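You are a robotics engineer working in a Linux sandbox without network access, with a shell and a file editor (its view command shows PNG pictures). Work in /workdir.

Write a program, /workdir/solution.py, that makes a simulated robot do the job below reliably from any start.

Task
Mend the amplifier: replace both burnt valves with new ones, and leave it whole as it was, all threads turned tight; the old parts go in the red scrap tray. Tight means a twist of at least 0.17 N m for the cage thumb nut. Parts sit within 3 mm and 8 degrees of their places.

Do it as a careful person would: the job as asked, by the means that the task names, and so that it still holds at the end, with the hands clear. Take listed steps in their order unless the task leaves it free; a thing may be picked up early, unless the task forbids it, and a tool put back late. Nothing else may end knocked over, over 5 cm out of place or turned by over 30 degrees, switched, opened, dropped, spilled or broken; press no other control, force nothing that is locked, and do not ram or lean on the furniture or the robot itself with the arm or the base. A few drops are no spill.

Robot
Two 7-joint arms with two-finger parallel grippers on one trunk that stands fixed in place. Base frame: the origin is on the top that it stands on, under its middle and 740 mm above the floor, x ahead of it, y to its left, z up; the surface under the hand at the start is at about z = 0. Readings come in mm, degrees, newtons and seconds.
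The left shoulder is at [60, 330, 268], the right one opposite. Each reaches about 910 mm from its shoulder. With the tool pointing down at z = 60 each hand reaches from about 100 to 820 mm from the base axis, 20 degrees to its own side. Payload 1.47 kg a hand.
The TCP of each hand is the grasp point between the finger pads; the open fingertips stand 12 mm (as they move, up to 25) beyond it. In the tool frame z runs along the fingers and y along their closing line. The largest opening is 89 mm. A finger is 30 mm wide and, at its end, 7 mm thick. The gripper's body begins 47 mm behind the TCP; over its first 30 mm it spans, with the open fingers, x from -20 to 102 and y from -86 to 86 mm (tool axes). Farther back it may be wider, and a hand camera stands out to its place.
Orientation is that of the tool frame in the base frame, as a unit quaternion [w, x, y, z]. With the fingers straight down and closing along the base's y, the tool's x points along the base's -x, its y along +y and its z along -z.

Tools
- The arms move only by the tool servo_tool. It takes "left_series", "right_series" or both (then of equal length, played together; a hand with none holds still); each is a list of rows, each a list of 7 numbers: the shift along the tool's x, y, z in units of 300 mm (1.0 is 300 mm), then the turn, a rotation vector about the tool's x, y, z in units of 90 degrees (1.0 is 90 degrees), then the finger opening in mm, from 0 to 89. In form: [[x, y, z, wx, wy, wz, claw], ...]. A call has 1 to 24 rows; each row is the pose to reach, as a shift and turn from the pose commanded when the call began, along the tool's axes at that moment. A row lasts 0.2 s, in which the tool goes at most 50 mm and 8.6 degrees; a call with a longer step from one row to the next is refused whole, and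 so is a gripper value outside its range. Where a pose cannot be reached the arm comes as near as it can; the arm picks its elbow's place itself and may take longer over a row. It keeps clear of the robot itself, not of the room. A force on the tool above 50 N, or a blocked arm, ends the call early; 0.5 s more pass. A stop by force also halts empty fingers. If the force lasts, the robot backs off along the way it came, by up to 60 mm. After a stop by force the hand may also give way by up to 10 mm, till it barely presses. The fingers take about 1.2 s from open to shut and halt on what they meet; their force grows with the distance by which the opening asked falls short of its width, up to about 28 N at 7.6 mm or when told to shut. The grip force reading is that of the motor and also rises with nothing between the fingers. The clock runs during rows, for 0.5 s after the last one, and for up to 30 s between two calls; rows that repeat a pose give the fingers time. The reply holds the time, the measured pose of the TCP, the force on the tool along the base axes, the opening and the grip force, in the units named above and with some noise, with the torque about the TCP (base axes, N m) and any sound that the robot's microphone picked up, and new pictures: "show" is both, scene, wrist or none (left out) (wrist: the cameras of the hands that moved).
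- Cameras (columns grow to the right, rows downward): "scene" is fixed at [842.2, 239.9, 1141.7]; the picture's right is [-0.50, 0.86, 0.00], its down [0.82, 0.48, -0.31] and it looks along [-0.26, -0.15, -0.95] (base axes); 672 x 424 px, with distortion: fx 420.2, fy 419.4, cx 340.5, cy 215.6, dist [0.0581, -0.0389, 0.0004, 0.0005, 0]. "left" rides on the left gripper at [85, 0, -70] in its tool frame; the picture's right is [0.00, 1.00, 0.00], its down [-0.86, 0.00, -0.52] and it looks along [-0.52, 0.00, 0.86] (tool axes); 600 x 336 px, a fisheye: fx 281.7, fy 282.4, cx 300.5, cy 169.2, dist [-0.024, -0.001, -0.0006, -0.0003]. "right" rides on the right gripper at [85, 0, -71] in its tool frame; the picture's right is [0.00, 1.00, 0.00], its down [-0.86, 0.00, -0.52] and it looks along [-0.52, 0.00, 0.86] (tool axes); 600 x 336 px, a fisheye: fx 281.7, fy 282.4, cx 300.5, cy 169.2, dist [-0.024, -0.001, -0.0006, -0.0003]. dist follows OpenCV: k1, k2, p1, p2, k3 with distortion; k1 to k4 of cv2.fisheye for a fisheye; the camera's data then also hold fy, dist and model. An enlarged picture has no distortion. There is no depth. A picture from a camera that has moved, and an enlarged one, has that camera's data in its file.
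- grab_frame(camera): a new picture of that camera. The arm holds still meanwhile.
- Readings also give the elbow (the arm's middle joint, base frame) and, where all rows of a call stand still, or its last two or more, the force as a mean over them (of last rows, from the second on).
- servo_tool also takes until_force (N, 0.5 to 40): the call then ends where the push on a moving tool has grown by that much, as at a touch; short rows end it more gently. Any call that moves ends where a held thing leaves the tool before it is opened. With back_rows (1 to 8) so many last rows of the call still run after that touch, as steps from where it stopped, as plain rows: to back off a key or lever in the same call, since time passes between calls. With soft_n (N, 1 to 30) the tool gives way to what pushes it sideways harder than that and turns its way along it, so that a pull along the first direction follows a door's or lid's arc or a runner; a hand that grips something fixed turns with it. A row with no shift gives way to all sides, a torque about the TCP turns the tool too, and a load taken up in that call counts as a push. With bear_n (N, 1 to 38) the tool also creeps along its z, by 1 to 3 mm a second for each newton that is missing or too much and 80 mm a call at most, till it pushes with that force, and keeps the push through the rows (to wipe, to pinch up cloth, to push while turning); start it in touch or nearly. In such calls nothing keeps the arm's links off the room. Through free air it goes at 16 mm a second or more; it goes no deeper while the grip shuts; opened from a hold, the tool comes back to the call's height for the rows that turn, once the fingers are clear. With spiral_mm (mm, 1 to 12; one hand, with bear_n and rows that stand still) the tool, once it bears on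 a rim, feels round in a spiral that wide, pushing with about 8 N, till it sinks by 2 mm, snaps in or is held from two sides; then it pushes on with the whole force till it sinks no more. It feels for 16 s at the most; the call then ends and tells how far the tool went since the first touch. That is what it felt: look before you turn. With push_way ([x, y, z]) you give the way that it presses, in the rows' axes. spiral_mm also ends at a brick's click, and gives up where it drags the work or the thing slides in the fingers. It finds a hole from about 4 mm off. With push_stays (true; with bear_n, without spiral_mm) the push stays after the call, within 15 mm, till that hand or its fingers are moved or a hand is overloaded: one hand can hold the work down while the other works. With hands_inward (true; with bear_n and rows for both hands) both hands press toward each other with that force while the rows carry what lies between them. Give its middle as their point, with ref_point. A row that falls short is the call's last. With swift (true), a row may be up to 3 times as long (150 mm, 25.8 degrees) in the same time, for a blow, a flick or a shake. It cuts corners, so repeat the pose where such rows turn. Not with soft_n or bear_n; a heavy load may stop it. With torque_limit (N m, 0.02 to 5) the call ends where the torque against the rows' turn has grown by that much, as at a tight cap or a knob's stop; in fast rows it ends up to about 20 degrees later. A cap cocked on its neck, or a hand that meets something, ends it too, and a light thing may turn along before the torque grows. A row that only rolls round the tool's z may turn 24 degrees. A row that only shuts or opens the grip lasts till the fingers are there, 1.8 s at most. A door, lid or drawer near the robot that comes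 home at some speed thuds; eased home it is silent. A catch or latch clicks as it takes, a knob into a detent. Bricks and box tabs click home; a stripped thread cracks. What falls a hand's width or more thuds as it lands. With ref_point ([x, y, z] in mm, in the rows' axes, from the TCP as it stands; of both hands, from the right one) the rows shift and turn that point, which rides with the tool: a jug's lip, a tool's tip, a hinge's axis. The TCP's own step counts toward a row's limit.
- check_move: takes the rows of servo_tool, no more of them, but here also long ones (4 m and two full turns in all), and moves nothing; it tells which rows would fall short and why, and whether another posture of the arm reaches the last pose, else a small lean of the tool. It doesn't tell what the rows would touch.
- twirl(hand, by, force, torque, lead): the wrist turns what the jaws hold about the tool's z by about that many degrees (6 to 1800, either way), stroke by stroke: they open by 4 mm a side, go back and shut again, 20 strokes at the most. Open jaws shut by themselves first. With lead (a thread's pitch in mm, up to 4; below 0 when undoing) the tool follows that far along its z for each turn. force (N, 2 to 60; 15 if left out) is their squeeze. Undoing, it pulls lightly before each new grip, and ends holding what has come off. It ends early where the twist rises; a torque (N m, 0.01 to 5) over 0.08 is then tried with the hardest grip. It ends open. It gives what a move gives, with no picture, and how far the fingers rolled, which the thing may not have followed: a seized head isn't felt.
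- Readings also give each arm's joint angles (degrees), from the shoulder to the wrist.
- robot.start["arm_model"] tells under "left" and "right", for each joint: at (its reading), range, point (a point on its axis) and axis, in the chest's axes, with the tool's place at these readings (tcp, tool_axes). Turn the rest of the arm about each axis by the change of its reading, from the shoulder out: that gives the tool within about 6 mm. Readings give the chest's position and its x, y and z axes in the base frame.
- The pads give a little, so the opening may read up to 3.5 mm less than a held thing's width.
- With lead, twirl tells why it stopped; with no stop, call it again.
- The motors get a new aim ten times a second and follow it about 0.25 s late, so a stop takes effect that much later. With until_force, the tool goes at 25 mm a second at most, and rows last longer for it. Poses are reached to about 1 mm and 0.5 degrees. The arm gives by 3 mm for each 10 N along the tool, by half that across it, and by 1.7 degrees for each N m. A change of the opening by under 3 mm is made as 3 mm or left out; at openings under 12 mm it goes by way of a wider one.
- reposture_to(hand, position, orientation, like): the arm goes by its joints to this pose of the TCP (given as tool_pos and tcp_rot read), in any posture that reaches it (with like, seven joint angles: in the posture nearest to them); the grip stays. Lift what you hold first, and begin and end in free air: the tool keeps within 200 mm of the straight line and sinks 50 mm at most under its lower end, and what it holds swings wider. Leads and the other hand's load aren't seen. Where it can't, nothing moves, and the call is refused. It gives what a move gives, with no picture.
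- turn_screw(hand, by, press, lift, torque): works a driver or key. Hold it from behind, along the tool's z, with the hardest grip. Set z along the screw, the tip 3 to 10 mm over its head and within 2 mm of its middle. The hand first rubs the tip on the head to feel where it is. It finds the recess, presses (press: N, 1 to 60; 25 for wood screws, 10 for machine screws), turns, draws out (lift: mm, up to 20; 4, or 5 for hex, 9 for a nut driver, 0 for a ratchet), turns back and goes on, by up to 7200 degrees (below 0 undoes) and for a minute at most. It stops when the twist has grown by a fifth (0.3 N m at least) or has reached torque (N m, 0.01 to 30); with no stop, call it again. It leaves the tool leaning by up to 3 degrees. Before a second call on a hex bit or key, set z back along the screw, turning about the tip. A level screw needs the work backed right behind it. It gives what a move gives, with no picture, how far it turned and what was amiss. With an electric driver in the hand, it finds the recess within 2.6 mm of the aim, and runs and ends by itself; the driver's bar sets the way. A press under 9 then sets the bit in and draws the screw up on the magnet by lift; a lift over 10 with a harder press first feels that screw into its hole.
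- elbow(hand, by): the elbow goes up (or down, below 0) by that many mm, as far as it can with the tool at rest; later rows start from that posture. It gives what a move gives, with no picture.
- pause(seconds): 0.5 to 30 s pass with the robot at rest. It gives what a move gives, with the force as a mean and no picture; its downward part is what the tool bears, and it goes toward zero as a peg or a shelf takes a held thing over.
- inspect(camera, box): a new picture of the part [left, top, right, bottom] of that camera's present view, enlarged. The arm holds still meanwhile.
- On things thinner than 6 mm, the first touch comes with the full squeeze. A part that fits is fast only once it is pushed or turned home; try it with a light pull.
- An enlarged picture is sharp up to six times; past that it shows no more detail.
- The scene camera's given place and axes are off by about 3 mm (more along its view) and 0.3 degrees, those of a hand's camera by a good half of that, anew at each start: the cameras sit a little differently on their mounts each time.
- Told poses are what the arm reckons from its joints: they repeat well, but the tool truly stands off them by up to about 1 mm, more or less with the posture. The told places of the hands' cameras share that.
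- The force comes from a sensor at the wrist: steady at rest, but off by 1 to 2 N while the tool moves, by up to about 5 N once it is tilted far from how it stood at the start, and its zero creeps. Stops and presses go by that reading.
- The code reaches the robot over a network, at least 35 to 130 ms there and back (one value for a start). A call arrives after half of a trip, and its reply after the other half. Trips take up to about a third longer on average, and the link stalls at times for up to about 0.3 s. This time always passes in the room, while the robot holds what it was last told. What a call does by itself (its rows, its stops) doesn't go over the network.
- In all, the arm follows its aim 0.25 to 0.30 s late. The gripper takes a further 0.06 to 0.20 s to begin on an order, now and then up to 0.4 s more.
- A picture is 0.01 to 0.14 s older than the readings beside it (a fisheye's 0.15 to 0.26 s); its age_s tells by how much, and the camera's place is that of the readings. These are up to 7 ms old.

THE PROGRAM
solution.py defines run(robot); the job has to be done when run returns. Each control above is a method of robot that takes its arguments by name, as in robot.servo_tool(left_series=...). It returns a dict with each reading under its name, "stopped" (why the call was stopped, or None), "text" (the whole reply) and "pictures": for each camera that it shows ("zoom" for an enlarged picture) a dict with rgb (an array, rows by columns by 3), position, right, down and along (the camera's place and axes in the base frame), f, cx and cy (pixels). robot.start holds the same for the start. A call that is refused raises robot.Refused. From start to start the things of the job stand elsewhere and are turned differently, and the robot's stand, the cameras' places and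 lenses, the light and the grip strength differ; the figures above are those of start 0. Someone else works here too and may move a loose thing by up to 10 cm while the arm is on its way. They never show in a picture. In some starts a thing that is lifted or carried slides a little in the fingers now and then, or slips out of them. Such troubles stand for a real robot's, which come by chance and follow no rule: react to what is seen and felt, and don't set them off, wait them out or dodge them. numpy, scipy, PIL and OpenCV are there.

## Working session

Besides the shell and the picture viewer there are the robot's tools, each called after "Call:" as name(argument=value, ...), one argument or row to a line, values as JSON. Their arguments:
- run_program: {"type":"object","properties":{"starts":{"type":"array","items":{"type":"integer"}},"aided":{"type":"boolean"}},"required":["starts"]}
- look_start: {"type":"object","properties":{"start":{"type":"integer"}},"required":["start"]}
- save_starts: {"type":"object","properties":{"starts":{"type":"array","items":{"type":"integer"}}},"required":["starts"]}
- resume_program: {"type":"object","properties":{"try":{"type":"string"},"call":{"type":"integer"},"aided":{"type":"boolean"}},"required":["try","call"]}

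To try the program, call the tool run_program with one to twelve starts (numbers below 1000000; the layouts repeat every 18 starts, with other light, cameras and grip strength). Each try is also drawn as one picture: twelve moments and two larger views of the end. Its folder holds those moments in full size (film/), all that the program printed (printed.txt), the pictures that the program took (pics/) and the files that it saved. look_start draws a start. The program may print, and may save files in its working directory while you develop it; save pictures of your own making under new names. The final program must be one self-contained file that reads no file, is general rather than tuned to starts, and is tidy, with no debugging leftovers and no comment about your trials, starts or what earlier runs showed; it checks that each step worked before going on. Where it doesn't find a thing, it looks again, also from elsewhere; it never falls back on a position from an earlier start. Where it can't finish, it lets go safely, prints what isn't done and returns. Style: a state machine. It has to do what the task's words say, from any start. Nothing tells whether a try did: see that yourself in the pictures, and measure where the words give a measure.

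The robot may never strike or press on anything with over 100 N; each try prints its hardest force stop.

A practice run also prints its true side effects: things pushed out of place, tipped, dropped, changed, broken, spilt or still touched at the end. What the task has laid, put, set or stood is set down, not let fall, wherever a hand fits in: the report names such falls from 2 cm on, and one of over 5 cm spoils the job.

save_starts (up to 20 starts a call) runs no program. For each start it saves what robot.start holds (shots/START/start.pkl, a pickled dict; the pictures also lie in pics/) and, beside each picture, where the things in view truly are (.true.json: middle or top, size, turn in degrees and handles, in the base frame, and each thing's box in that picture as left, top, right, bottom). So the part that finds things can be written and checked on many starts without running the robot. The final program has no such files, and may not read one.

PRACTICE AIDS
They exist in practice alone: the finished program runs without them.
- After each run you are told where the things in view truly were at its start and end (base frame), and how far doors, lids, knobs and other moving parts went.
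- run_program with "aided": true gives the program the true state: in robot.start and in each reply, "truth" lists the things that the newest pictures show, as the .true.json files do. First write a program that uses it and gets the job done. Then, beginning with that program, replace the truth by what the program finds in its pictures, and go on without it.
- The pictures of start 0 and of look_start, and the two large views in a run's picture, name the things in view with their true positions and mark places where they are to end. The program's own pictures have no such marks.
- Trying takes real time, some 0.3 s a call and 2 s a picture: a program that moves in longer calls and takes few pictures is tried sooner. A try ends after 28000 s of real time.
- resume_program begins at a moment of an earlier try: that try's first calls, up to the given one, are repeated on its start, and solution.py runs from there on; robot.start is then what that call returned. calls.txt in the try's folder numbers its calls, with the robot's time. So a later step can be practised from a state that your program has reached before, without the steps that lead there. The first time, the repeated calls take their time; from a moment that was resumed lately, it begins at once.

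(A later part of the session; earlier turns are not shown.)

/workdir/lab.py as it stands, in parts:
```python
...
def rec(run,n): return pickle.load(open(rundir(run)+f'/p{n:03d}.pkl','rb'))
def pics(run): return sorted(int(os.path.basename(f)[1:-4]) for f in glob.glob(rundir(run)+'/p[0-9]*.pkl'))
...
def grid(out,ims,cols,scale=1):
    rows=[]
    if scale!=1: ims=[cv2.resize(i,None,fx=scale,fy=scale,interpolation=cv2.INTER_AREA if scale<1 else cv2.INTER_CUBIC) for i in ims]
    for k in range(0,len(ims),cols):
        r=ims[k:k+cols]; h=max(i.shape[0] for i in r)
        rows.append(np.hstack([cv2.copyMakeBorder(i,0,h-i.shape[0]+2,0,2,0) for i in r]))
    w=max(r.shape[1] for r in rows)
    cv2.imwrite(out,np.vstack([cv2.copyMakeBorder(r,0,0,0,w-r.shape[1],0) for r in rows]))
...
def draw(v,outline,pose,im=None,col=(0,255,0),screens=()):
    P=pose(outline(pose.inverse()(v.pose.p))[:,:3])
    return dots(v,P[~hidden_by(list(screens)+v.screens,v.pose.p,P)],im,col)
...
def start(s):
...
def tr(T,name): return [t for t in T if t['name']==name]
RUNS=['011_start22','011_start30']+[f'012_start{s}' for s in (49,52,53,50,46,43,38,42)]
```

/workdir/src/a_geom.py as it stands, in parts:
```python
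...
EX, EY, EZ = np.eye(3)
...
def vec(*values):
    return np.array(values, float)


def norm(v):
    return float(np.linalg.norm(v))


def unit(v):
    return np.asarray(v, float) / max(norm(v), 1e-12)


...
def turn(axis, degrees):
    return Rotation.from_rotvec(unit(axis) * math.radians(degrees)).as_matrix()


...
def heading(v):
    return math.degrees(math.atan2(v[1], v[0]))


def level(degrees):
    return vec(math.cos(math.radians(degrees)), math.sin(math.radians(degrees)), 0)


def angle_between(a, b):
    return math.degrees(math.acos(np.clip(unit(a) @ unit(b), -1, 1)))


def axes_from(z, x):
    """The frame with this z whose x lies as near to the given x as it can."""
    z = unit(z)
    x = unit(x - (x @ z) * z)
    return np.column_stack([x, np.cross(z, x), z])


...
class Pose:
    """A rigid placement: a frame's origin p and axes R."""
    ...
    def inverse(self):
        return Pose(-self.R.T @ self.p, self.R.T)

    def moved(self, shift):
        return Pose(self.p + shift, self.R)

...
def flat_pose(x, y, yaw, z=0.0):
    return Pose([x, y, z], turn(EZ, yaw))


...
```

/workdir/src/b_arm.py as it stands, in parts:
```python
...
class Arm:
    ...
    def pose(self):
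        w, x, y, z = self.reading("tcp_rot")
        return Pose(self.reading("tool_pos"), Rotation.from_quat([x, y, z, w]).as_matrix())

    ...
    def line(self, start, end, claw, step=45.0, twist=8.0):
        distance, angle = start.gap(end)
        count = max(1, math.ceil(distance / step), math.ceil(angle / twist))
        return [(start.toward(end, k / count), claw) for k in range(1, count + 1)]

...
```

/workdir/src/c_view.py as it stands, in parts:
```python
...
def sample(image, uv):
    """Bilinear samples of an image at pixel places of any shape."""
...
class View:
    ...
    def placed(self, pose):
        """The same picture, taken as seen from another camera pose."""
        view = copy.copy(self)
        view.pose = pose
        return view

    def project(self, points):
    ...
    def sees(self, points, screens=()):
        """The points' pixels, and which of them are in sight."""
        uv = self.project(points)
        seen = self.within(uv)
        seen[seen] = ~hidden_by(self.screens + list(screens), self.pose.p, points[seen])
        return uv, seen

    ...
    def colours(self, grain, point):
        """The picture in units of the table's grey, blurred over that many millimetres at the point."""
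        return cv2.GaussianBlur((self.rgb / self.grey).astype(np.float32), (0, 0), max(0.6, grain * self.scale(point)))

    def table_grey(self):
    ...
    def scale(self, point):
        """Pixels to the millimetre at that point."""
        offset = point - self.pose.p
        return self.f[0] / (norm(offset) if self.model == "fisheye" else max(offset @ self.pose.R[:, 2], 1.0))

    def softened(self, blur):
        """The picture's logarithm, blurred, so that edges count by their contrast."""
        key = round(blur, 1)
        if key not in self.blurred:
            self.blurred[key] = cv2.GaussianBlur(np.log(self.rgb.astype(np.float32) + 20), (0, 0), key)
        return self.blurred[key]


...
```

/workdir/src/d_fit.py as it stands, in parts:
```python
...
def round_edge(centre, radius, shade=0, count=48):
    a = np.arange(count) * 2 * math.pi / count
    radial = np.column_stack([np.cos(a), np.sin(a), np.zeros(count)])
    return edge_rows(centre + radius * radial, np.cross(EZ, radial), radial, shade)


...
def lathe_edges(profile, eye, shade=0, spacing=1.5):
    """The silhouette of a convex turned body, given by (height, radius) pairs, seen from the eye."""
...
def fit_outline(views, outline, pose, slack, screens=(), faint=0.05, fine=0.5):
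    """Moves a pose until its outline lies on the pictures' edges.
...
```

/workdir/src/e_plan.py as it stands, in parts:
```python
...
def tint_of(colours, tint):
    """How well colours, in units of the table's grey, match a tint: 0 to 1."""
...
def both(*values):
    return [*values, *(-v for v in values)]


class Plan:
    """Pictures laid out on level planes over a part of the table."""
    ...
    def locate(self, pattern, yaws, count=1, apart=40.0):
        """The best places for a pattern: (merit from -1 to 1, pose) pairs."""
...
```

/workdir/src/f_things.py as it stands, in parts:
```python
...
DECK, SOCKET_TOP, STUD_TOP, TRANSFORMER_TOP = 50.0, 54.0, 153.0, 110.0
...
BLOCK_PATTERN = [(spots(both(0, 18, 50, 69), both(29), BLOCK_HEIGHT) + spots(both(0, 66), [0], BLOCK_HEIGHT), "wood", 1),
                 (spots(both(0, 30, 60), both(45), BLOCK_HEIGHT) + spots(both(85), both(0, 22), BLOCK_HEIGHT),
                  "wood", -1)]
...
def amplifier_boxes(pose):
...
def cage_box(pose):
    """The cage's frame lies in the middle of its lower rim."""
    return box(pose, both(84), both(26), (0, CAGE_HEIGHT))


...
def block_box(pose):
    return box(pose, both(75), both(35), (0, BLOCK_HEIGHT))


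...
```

View /workdir/v/a.png

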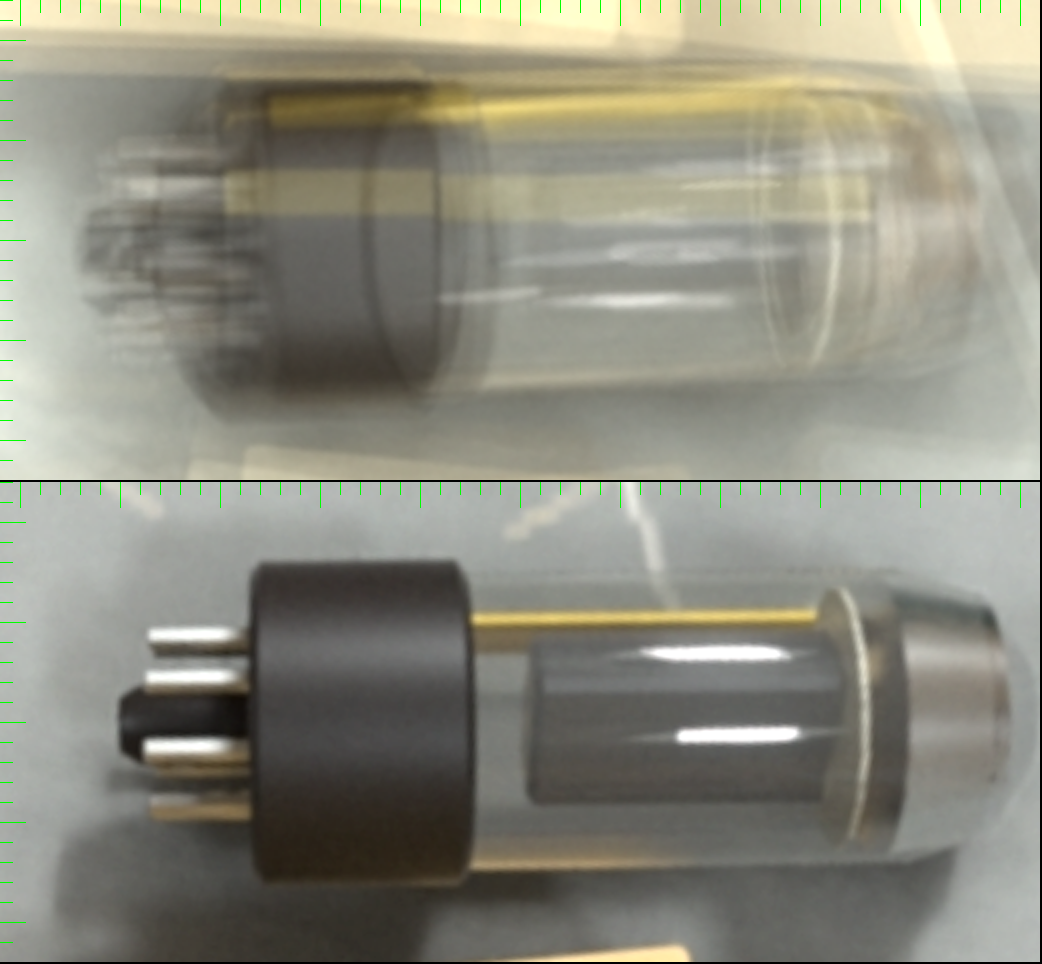

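```bash
cd /workdir; cat >> src/d_fit.py <<'E'
def mount_error(views, outline, pose, slack, screens=()):
    """How far a hand's camera sits off its told place, from one level thing seen from several sides; or None."""
    rows, places = [], []
    for view in views:
        fit = fit_outline([view], outline, pose, slack, screens)
        if fit.support < 0.5:
            return None
        rows.append(np.hstack([np.eye(2), -view.tool.R[:2, :2]]))
        places.append(fit.pose.p[:2])
    error = np.linalg.lstsq(np.vstack(rows), np.concatenate(places), rcond=None)[0][2:]
    return vec(*error, 0) if norm(error) < 8 else None


E
cat >> src/f_things.py <<'E'
# A valve's frame lies in its middle, z toward its top, x toward its stripe.
VALVE_BASE = [(-30.0, 16.0), (-10.0, 16.0)]
VALVE_CAP = [(32.0, 13.0), (42.0, 9.5)]


def valve_outline(eye):
    glass = lathe_edges([(-8, 14.5), (28, 14.5)], eye, 0, 3)
    spigot = lathe_edges([(-43.5, 3.8), (-40, 3.8)], eye, 1)
    rows = [lathe_edges(VALVE_BASE, eye, 1), glass[np.abs(glass[:, 5]) > 0.9], lathe_edges(VALVE_CAP, eye)]
    if eye[2] < 0.5 * math.hypot(eye[0], eye[1]):
        rows.append(spigot[spigot[:, 2] < -40.5])
    return np.vstack(rows)


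E
cat > t2.py <<'E'
from lab import *
def billboard(v,pose,res=0.2):
    a=pose.R[:,2]; side=unit(np.cross(a,v.pose.p-pose.p))
    S,W=np.meshgrid(np.arange(-52,52,res),np.arange(-24,24,res))
    return sample(v.rgb,v.project(pose.p+S[...,None]*a+W[...,None]*side))
def prepared(run):
    ns=pics(run); views=[view(run,n) for n in ns if rec(run,n)['camera']=='right']
    B=Plan(views[:1]+list(start(run)[1].values()),(580,-230),(200,250),5.0).locate(BLOCK_PATTERN,np.arange(0,180,4))[0][1]
    B=fit_outline(views[:1],block_outline,B,[6,6,0,0,0,5]).pose
    e=mount_error(views[1:3],block_outline,B,[4,4,0,0,0,2])
    if e is None: print(run,'no calibration',[round(fit_outline([v],block_outline,B,[4,4,0,0,0,2]).support,2) for v in views[1:3]]); e=np.zeros(3)
    views=[v.placed(v.pose.moved(v.tool.R@e)) for v in views]
    fb=fit_outline(views[1:],block_outline,B,[4,4,0,0,0,2])
    return views,fb,e
if __name__=='__main__':
  ims=[];dr=[]
  for run in RUNS:
    views,fb,e=prepared(run); print(run,'e',e.round(1),'block',fb.pose.p.round(1),round(fb.pose.yaw,1),round(fb.support,2))
    for t in tr(start(run)[2],'new valve'):
        if t['tilt']<80: continue
        c=np.array(t['centre']); vs=sorted(views[1:],key=lambda v:norm(v.tool.p[:2]-c[:2]))[:2]
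        vs=[v for v in vs if norm(v.tool.p[:2]-c[:2])<20]
        if len(vs)<2: continue
        fits=[fit_outline(vs,valve_outline,Pose(c,axes_from(level(t['yaw']+sg*90)-0.035*EZ,EZ)),[3,3,3,3,3,0],[block_box(fb.pose)]) for sg in (1,-1)]
        f=max(fits,key=lambda f:f.support)
        print('   ',t['yaw'],round(heading(f.pose.R[:,2]),1),[round(g.support,2) for g in fits],(f.pose.p-c).round(1),round(angle_between(f.pose.R[:,2],EZ),1))
        ims+=[billboard(v,f.pose) for v in vs]; dr+=[draw(v,valve_outline,f.pose)[110:490,110:490] for v in vs]
  m=np.mean([i/np.median(i) for i in ims],0)*150
  def tick(m):
    m=np.clip(m,0,255).astype(np.uint8)[:,:,::-1].copy(); m=cv2.resize(m,None,fx=2,fy=2,interpolation=cv2.INTER_CUBIC)
    for s in range(-50,51,2): cv2.line(m,((s+52)*10,0),((s+52)*10,12 if s%10 else 25),(0,255,0),1)
    for s in range(-24,25,2): cv2.line(m,(0,(s+24)*10),(12 if s%10 else 25,(s+24)*10),(0,255,0),1)
    return m
  grid('v/b.png',dr[:8],4); grid('v/a.png',[tick(m),cv2.imread('v/b.png')],1)
E
python3 t2.py
```

```text
011_start22 e [-0.8 -1.   0. ] block [ 622.5 -286.6    0. ] 86.6 0.87
    175.0 91.4 [0.37, 0.49] [0.5 0.2 1.1] 91.1
011_start30 e [-1.1  2.2  0. ] block [ 621.3 -183.4   -0. ] 87.8 0.94
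    -99.0 172.6 [0.43, 0.64] [-0.  -0.2 -1. ] 91.9
    91.0 -179.8 [0.63, 0.38] [-0.1 -0.2  1.5] 92.3
012_start49 e [ 1.4 -2.7  0. ] block [ 602.7 -242.3   -0. ] 85.4 0.97
    -3.0 84.5 [0.58, 0.33] [ 0.3 -0.8  0.3] 92.2
012_start52 e [ 2. -0.  0.] block [ 579.5 -231.5    0. ] 89.6 0.76
    81.0 -4.2 [0.32, 0.48] [-2.3 -0.  -3.7] 92.1
    178.0 90.6 [0.36, 0.49] [ 0.  -1.4  1.9] 92.9
012_start53 no calibration [0.53, 0.49]
012_start53 e [0. 0. 0.] block [ 630.6 -128.2   -0. ] 90.2 0.34
    -7.0 -90.8 [0.3, 0.43] [-2.4  1.1 -0.3] 89.9
012_start50 e [-0.3  1.7  0. ] block [ 626.8 -314.6    0. ] 89.3 0.84
    -1.0 -87.5 [0.28, 0.4] [-1.5  0.7  0.5] 91.1
    -92.0 -173.5 [0.41, 0.57] [ 0.4  1.4 -0.8] 95.2
012_start46 e [-2.5  0.2  0. ] block [ 600.  -240.6   -0. ] 82.8 1.0
    -29.0 -112.1 [0.32, 0.46] [0.6 1.1 0.9] 91.7
    -72.0 -153.3 [0.35, 0.58] [1.4 2.1 0.7] 93.9
012_start43 e [1.1 1.  0. ] block [ 618.2 -216.7   -0. ] 125.4 0.87
    -76.0 -158.7 [0.44, 0.53] [-0.3  0.8 -1.1] 95.7
    -50.0 -140.6 [0.37, 0.56] [-0.2 -2.1  0.3] 91.7
012_start38 e [-1.  -1.2  0. ] block [ 576.3 -272.5    0. ] 80.0 0.91
    41.0 132.8 [0.32, 0.29] [-0.7  2.6 -2.3] 92.2
012_start42 e [-0.   1.5  0. ] block [ 599.2 -257.3   -0. ] 86.6 0.76
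```

View /workdir/v/a.png

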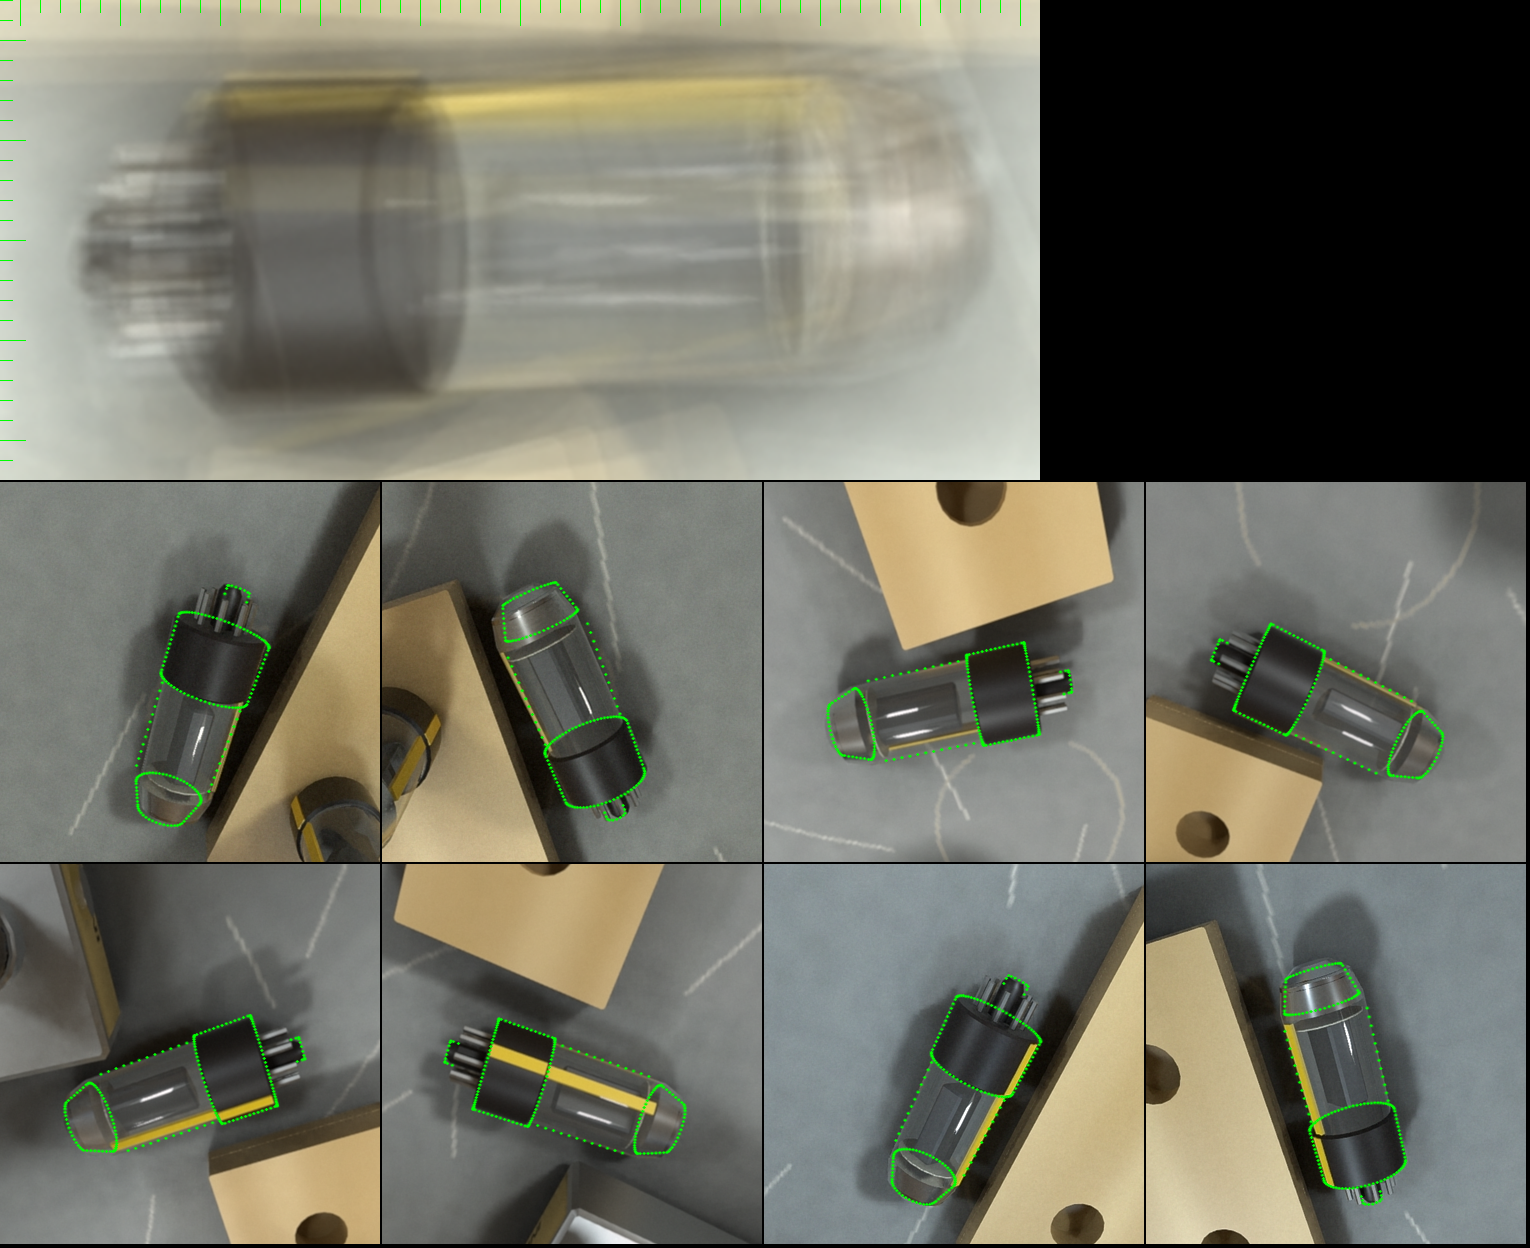

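```bash
cd /workdir; cat > t3.py <<'E'
from t2 import *
D=[]
for run in RUNS:
    views,fb,e=prepared(run)
    if not e.any(): continue
    for t in tr(start(run)[2],'new valve'):
        if t['tilt']<80: continue
        c=np.array(t['centre']); vs=sorted(views[1:],key=lambda v:norm(v.tool.p[:2]-c[:2]))[:2]
        vs=[v for v in vs if norm(v.tool.p[:2]-c[:2])<20]
        if len(vs)<2: continue
        fits=[fit_outline(vs,valve_outline,Pose(c,axes_from(level(t['yaw']+sg*90)-0.035*EZ,EZ)),[3,3,3,3,3,0],[block_box(fb.pose)]) for sg in (1,-1)]
        f=max(fits,key=lambda f:f.support)
        if f.support<0.4: continue
        f=fit_outline(vs,lambda eye:lathe_edges(VALVE_BASE,eye,1),f.pose,[1.5,1.5,1.5,.5,.5,0],[block_box(fb.pose)])
        D.append((vs,f.pose))
        prof=np.mean([sample(v.colours(1.5,c),v.project(f.pose(np.outer(np.arange(-56,57,8),EZ)))).mean(-1) for v in vs],0)
        print(round(f.support,2),' '.join(f'{x:4.2f}' for x in prof))
# ring map: mean edge strength of circle (z,r), near half and far half; and of silhouette points
zs=np.arange(-48,50,0.5); rs=np.arange(2,19,0.5); M=np.zeros((3,len(rs),len(zs)))
for vs,pose in D:
    for v in vs:
        im=v.softened(1.0).mean(-1); gx=cv2.Sobel(im,-1,1,0)/8; gy=cv2.Sobel(im,-1,0,1)/8; G=np.dstack([gx,gy])
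        eye=pose.inverse()(v.pose.p); side=math.atan2(eye[1],eye[0])
        R,Z=np.meshgrid(rs,zs,indexing='ij')
        for k,angs in enumerate((np.radians(np.arange(-75,76,10)),np.radians(np.arange(105,256,10)),np.radians([86,-86]))):
            for a in angs+side:
                P=np.stack([R*math.cos(a),R*math.sin(a),Z],-1); uv=v.project(pose(P))
                t=v.project(pose(P+(0.1*vec(-math.sin(a),math.cos(a),0) if k<2 else 0.1*EZ)))-uv; t/=np.linalg.norm(t,axis=-1,keepdims=True)
                g=sample(G,uv); s=np.abs(g[...,0]*t[...,1]-g[...,1]*t[...,0]); M[k]+=s/(s+0.03)/len(angs)
M/=2*len(D)
ims=[]
for m in M:
    m=cv2.applyColorMap(cv2.resize(np.clip(m[::-1]*330,0,255).astype(np.uint8),None,fx=6,fy=6,interpolation=cv2.INTER_NEAREST),cv2.COLORMAP_INFERNO)
    for z in range(-45,50,5): cv2.putText(m,str(z),(int((z+48)*12)-5,10),0,.35,(0,255,0),1); cv2.line(m,(int((z+48)*12)+3,12),(int((z+48)*12)+3,20),(0,255,0))
    for r in range(2,19,2): cv2.putText(m,str(r),(0,int((18.5-r)*12)+7),0,.35,(0,255,0),1)
    ims.append(m)
grid('v/a.png',ims,1)
E
python3 t3.py
```

```text
0.58 0.97 0.87 0.48 0.36 0.39 0.37 0.43 0.62 0.64 0.61 0.60 0.67 0.66 0.64 0.83
0.62 1.18 1.04 0.44 0.31 0.57 0.60 0.70 0.73 0.91 0.98 0.80 0.69 0.92 1.13 1.22
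0.62 1.15 1.01 0.54 0.37 0.52 0.55 0.62 0.68 0.90 0.84 0.69 0.75 0.91 0.74 0.72
0.63 1.19 1.13 0.68 0.56 0.50 0.44 0.51 0.68 0.72 0.70 0.75 0.92 0.81 0.79 1.08
0.57 1.27 1.20 0.97 0.57 0.55 0.54 0.66 0.72 0.72 0.71 0.69 0.76 0.77 0.83 1.16
0.57 0.95 0.90 0.63 0.52 0.47 0.37 0.44 0.68 0.63 0.57 0.58 0.70 0.45 0.63 0.49
012_start53 no calibration [0.53, 0.49]
0.59 1.21 0.96 0.51 0.40 0.46 0.46 0.56 0.71 0.80 0.81 0.84 1.44 1.10 0.93 1.04
0.51 1.25 1.01 0.50 0.50 0.53 0.56 0.66 0.89 0.85 0.83 0.89 1.05 1.28 1.07 1.26
0.62 0.96 0.81 0.42 0.33 0.38 0.39 0.48 0.55 0.57 0.67 0.84 0.82 0.91 0.92 1.04
0.68 0.86 0.69 0.47 0.62 0.40 0.41 0.54 0.56 0.60 0.61 0.61 0.96 1.30 0.92 0.97
0.63 1.02 0.73 0.45 0.60 0.44 0.45 0.56 0.58 0.61 0.62 0.62 0.89 1.25 0.92 1.00
0.65 1.06 0.82 0.48 0.38 0.46 0.47 0.58 0.60 0.62 0.63 0.67 1.20 1.31 1.09 1.18
```

View /workdir/v/a.png

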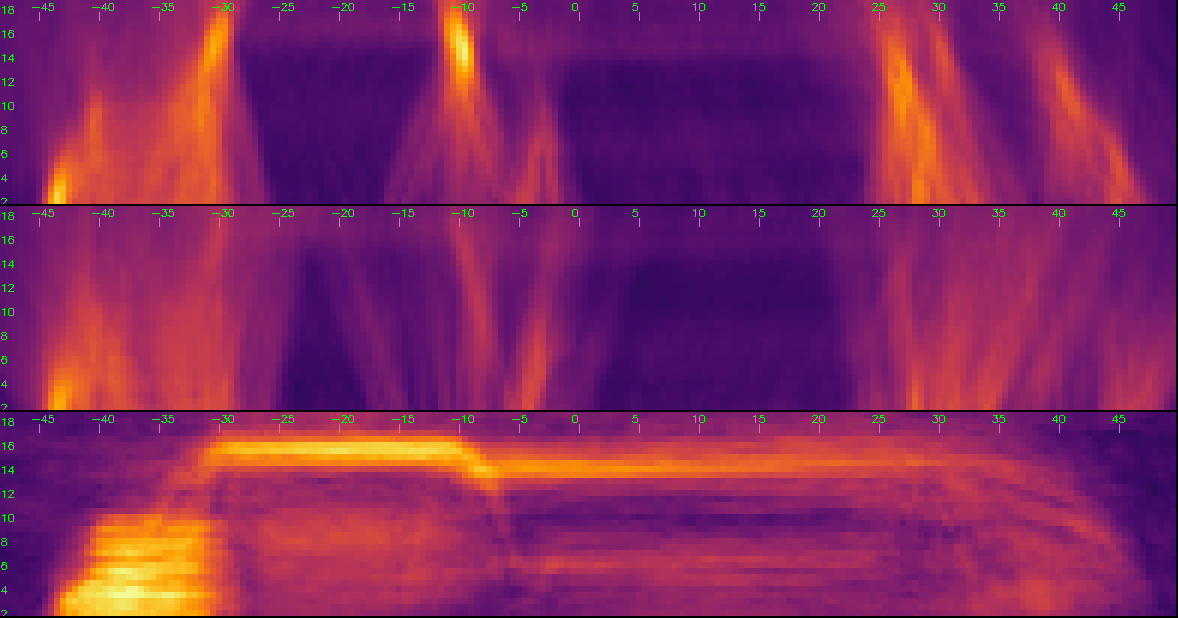

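```bash
cd /workdir; python3 - <<'E'
s=open('/workdir/src/f_things.py').read()
s=s[:s.index("# A valve's frame")]+'''# A valve's frame lies in its middle, z toward its top, x toward its stripe.
VALVE_TIP, VALVE_BASE, VALVE_TOP = -44.0, -20.0, 44.0
LYING_HEIGHT, STANDING_HEIGHT, SEATED_HEIGHT = 15.3, 54.0, 84.0
VALVE_TINTS = [((-26, -20, -14), "black", 3), ((-38,), "dark", 1), ((2, 10, 18), "dark", 1), ((10, 18, 36), "black", -1),
               ((-56, -62), "dark", -1)]


def valve_outline(eye):
    toward = unit(eye * (1, 1, 0))
    glass = lathe_edges([(-7, 14.3), (29, 14.3)], eye, 0, 2.5)
    rings = np.vstack([round_edge(EZ * -10, 15.2, 0, 48), round_edge(EZ * 27, 12.5, 0, 40)])
    rows = [lathe_edges([(-30.2, 15.8), (-10, 15.8)], eye, 1), glass[np.abs(glass[:, 5]) > 0.9],
            lathe_edges([(31, 13.6), (42, 9.6)], eye), rings[rings[:, 6:9] @ toward > 0.3]]
    if eye[2] < 0.5 * math.hypot(eye[0], eye[1]):
        spigot = lathe_edges([(-43.7, 3.4), (-40, 3.9)], eye, 1, 1.0)
        rows.append(spigot[spigot[:, 2] < -40.5])
    return np.vstack(rows)


def resting_valve(slope, floor):
    """A valve that rests on a floor with its axis along x, raised by the slope, and the middle of its base over the origin."""
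    R = axes_from(turn(EY, -slope) @ EX, EY)
    rise = math.sin(math.radians(slope))
    height = max(16 * math.cos(math.radians(slope)) + 10 * max(rise, 0), 24 * rise + 4)
    return Pose(EZ * (floor + height) - R[:, 2] * VALVE_BASE, R)


def valve_pattern(pose):
    def level_points(local):
        return [(x, y, round(z / 4) * 4) for x, y, z in pose(local)]
    pattern = [(level_points([(across, 0, z) for z in zs for across in (both(0, 10) if weight == 3 else both(2))]), tint, weight)
               for zs, tint, weight in VALVE_TINTS]
    return pattern + [(level_points([(across, 0, z) for across in both(25) for z in (-36, -20, 10)]), "black", -2)]


def valve_likeness(views, pose, screens):
    """How well the tints along a fitted valve's axis suit it, from -1 to 1."""
    total = 0.0
    for zs, tint, weight in VALVE_TINTS:
        matches = []
        for view in views:
            uv, seen = view.sees(pose(np.outer(zs, EZ)), screens)
            matches += list(2 * tint_of(sample(view.colours(1.5, pose.p), uv[seen]), tint) - 1)
        total += weight * np.mean(matches or [0])
    return total / sum(abs(weight) for _, _, weight in VALVE_TINTS)


def fit_loose_valve(views, near, floors, screens):
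    """The best (merit, pose) for a valve that lies or leans with its base near that place."""
    plan, guesses = Plan(views, near, 30, 2.0), []
    for floor in floors:
        for slope in (-2, 28, 54):
            resting = resting_valve(slope, floor)
            for quarter in range(0, 360, 90):
                merit, place = plan.locate(valve_pattern(resting), np.arange(quarter, quarter + 90, 10))[0]
                guesses.append((merit + 0.1 * (slope < 0), place * resting))
    results = []
    for _, guess in sorted(guesses, key=lambda guess: -guess[0])[:9]:
        fit = fit_outline(views, valve_outline, guess, [5, 5, 5, 12, 12, 0], screens)
        results.append((fit.support + 0.4 * valve_likeness(views, fit.pose, screens), fit.pose))
    return sorted(results, key=lambda result: -result[0])


'''
open('/workdir/src/f_things.py','w').write(s)
s=open('/workdir/src/c_view.py').read()
s=s.replace('''        return cv2.GaussianBlur((self.rgb / self.grey).astype(np.float32), (0, 0), max(0.6, grain * self.scale(point)))
''','''        key = "tints", round(max(0.6, grain * self.scale(point)), 1)
        if key not in self.blurred:
            self.blurred[key] = cv2.GaussianBlur((self.rgb / self.grey).astype(np.float32), (0, 0), key[1])
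        return self.blurred[key]
''')
open('/workdir/src/c_view.py','w').write(s)
E
cat > t4.py <<'E'
from t2 import *
dr=[]
for run in RUNS:
    views,fb,e=prepared(run); d,V,T=start(run); B=fb.pose
    c=tr(T,'valve cage')[0]; A=flat_pose(*c['centre'][:2],c['yaw']); t=tr(T,'red scrap tray')[0]
    hid=amplifier_boxes(A)+[cage_box(A.moved(EZ*DECK))]
    t0=time.time()
    P=Plan([views[0],view(run,pics(run)[-1]),V['right']],B.p,280,4.0,hid)
    cands=P.locate(valve_pattern(resting_valve(0,0)),np.arange(0,360,20),4,45)
    tv=[np.array(t['centre']) for t in tr(T,'new valve')]
    print(run,'cands',[(round(m,2),int(min(norm(p.p[:2]-c[:2]) for c in tv))) for m,p in cands],[t['tilt'] for t in tr(T,'new valve')],f'{time.time()-t0:.1f}s')
    for t in tr(T,'new valve'):
        c=np.array(t['centre']); vs=sorted(views[1:],key=lambda v:norm(v.tool.p[:2]-c[:2]))[:2]
        vs=[v for v in vs if norm(v.tool.p[:2]-c[:2])<20]
        scr=[block_box(B)]+hid; t0=time.time()
        if t['tilt']==0:
            r=[]
            for x in (37,-37):
                f=fit_outline(vs,valve_outline,B*flat_pose(x,0,0,STANDING_HEIGHT),[3,3,2,3,3,0],scr); r.append((f.support,f.pose)); print('      hole',round(f.support,2),round(f.seen,2),(f.pose.p-c).round(1))
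            r.sort(key=lambda x:norm(x[1].p-c))
        else:
            near=min(cands,key=lambda x:norm(x[1].p[:2]-c[:2]))[1].p
            r=fit_loose_valve(vs,near,[0],scr)
        p=r[0][1]; other=[round(m,2) for m,q in r if norm(q.p-p.p)>4 or angle_between(q.R[:,2],p.R[:,2])>10]
        print('    ',len(vs),t['yaw'],t['tilt'],'fit',round(r[0][0],2),other[:2],(p.p-c).round(1),round(heading(p.R[:,2])),round(angle_between(p.R[:,2],EZ),1),f'{time.time()-t0:.1f}s')
        dr.append(draw(vs[0],valve_outline,p,screens=scr)[130:470,130:470])
grid('v/a.png',dr,5,0.85)
E
python3 t4.py
```

```text
011_start22 cands [(0.59, 160), (0.53, 230), (0.52, 298), (0.52, 306)] [92, 0] 0.0s
     2 175.0 92 fit 0.42 [np.float64(0.24), np.float64(0.06)] [-126.9  121.2    2.2] -71 88.4 0.4s
      hole 0.63 1.0 [ 0.6  0.6 -1.6]
      hole 0.13 0.97 [ -5.1 -79.5  -0.2]
     2 87.0 0 fit 0.63 [0.13] [ 0.6  0.6 -1.6] -50 0.4 0.2s
011_start30 cands [(0.59, 19), (0.53, 21), (0.48, 131), (0.47, 83)] [92, 92] 0.0s
     2 -99.0 92 fit 0.51 [np.float32(0.44), np.float32(0.43)] [22.  17.7 21.6] 117 43.3 1.4s
     2 91.0 92 fit 0.7 [np.float32(0.52), np.float32(0.5)] [-0.2 -0.3  1. ] 180 92.1 1.4s
012_start49 cands [(0.61, 308), (0.51, 323), (0.4, 8), (0.4, 19)] [92, 36] 0.0s
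     2 -3.0 92 fit 0.59 [np.float32(0.51), np.float32(0.45)] [ 4.3 -6.2 14.9] 80 54.4 1.4s
     2 -40.0 36 fit 0.49 [np.float32(0.4), np.float64(0.38)] [20.6 -9.6 -4.5] 45 25.4 1.3s
012_start52 cands [(0.62, 16), (0.61, 153), (0.58, 56), (0.57, 201)] [92, 92] 0.0s
     2 81.0 92 fit 0.37 [np.float32(0.32), np.float32(0.32)] [-12.    3.9  20.7] 20 33.9 1.4s
     2 178.0 92 fit 0.54 [np.float32(0.5), np.float32(0.42)] [-28.2  16.3  -1.7] 8 90.2 1.3s
012_start53 no calibration [0.53, 0.49]
012_start53 cands [(0.68, 28), (0.59, 26), (0.42, 128), (0.39, 35)] [92, 92] 0.0s
     2 -7.0 92 fit 0.74 [np.float32(0.62), np.float32(0.57)] [-0.8  1.4 -1.7] -88 92.4 1.4s
     1 -8.0 92 fit 0.69 [np.float32(0.68), np.float32(0.63)] [-7.9 28.1 20.3] 155 25.9 0.7s
012_start50 cands [(0.57, 160), (0.53, 191), (0.52, 23), (0.49, 21)] [92, 92] 0.0s
     2 -1.0 92 fit 0.54 [np.float64(0.53), np.float32(0.5)] [ 1.   3.7 11.4] -77 62.4 1.3s
     2 -92.0 92 fit 0.47 [np.float32(0.43), np.float32(0.42)] [22.1 18.4 23.6] 90 31.5 1.4s
012_start46 cands [(0.67, 19), (0.62, 19), (0.6, 214), (0.5, 142)] [92, 92] 0.0s
     2 -29.0 92 fit 0.88 [np.float32(0.64), np.float32(0.61)] [0.5 1.3 0.1] -108 92.0 1.4s
     2 -72.0 92 fit 0.84 [np.float32(0.55), np.float32(0.5)] [ 1.4  0.8 -0. ] -151 93.2 1.4s
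012_start43 cands [(0.5, 25), (0.49, 248), (0.49, 392), (0.47, 22)] [92, 92] 0.0s
     2 -76.0 92 fit 0.8 [np.float32(0.54), np.float32(0.54)] [-0.2 -0.9 -0.7] -156 94.0 1.4s
     2 -50.0 92 fit 0.85 [np.float32(0.52), np.float32(0.47)] [-0.2 -2.3  0.2] -141 91.7 1.2s
012_start38 cands [(0.67, 26), (0.5, 133), (0.47, 147), (0.47, 157)] [92, 0] 0.0s
     2 41.0 92 fit 0.73 [np.float32(0.53), np.float32(0.5)] [-0.   2.  -0.8] -32 92.2 1.4s
      hole 0.65 1.0 [-0.2  1.  -2.2]
      hole 0.19 0.99 [-17.3 -76.7  -1.4]
     2 80.0 0 fit 0.65 [0.19] [-0.2  1.  -2.2] -58 0.5 0.2s
012_start42 cands [(0.59, 225), (0.48, 240), (0.43, 171), (0.41, 273)] [0, 0] 0.0s
      hole 0.59 1.0 [ 5.8 73.2 -1. ]
      hole 0.65 1.0 [ 1.1 -0.5 -2.9]
     2 87.0 0 fit 0.65 [0.59] [ 1.1 -0.5 -2.9] 38 0.5 0.2s
      hole 0.67 1.0 [ 0.4 -0.5 -2.6]
      hole 0.66 1.0 [ -3.6 -74.4  -1.2]
     2 87.0 0 fit 0.67 [0.66] [ 0.4 -0.5 -2.6] -2 0.5 0.2s
```

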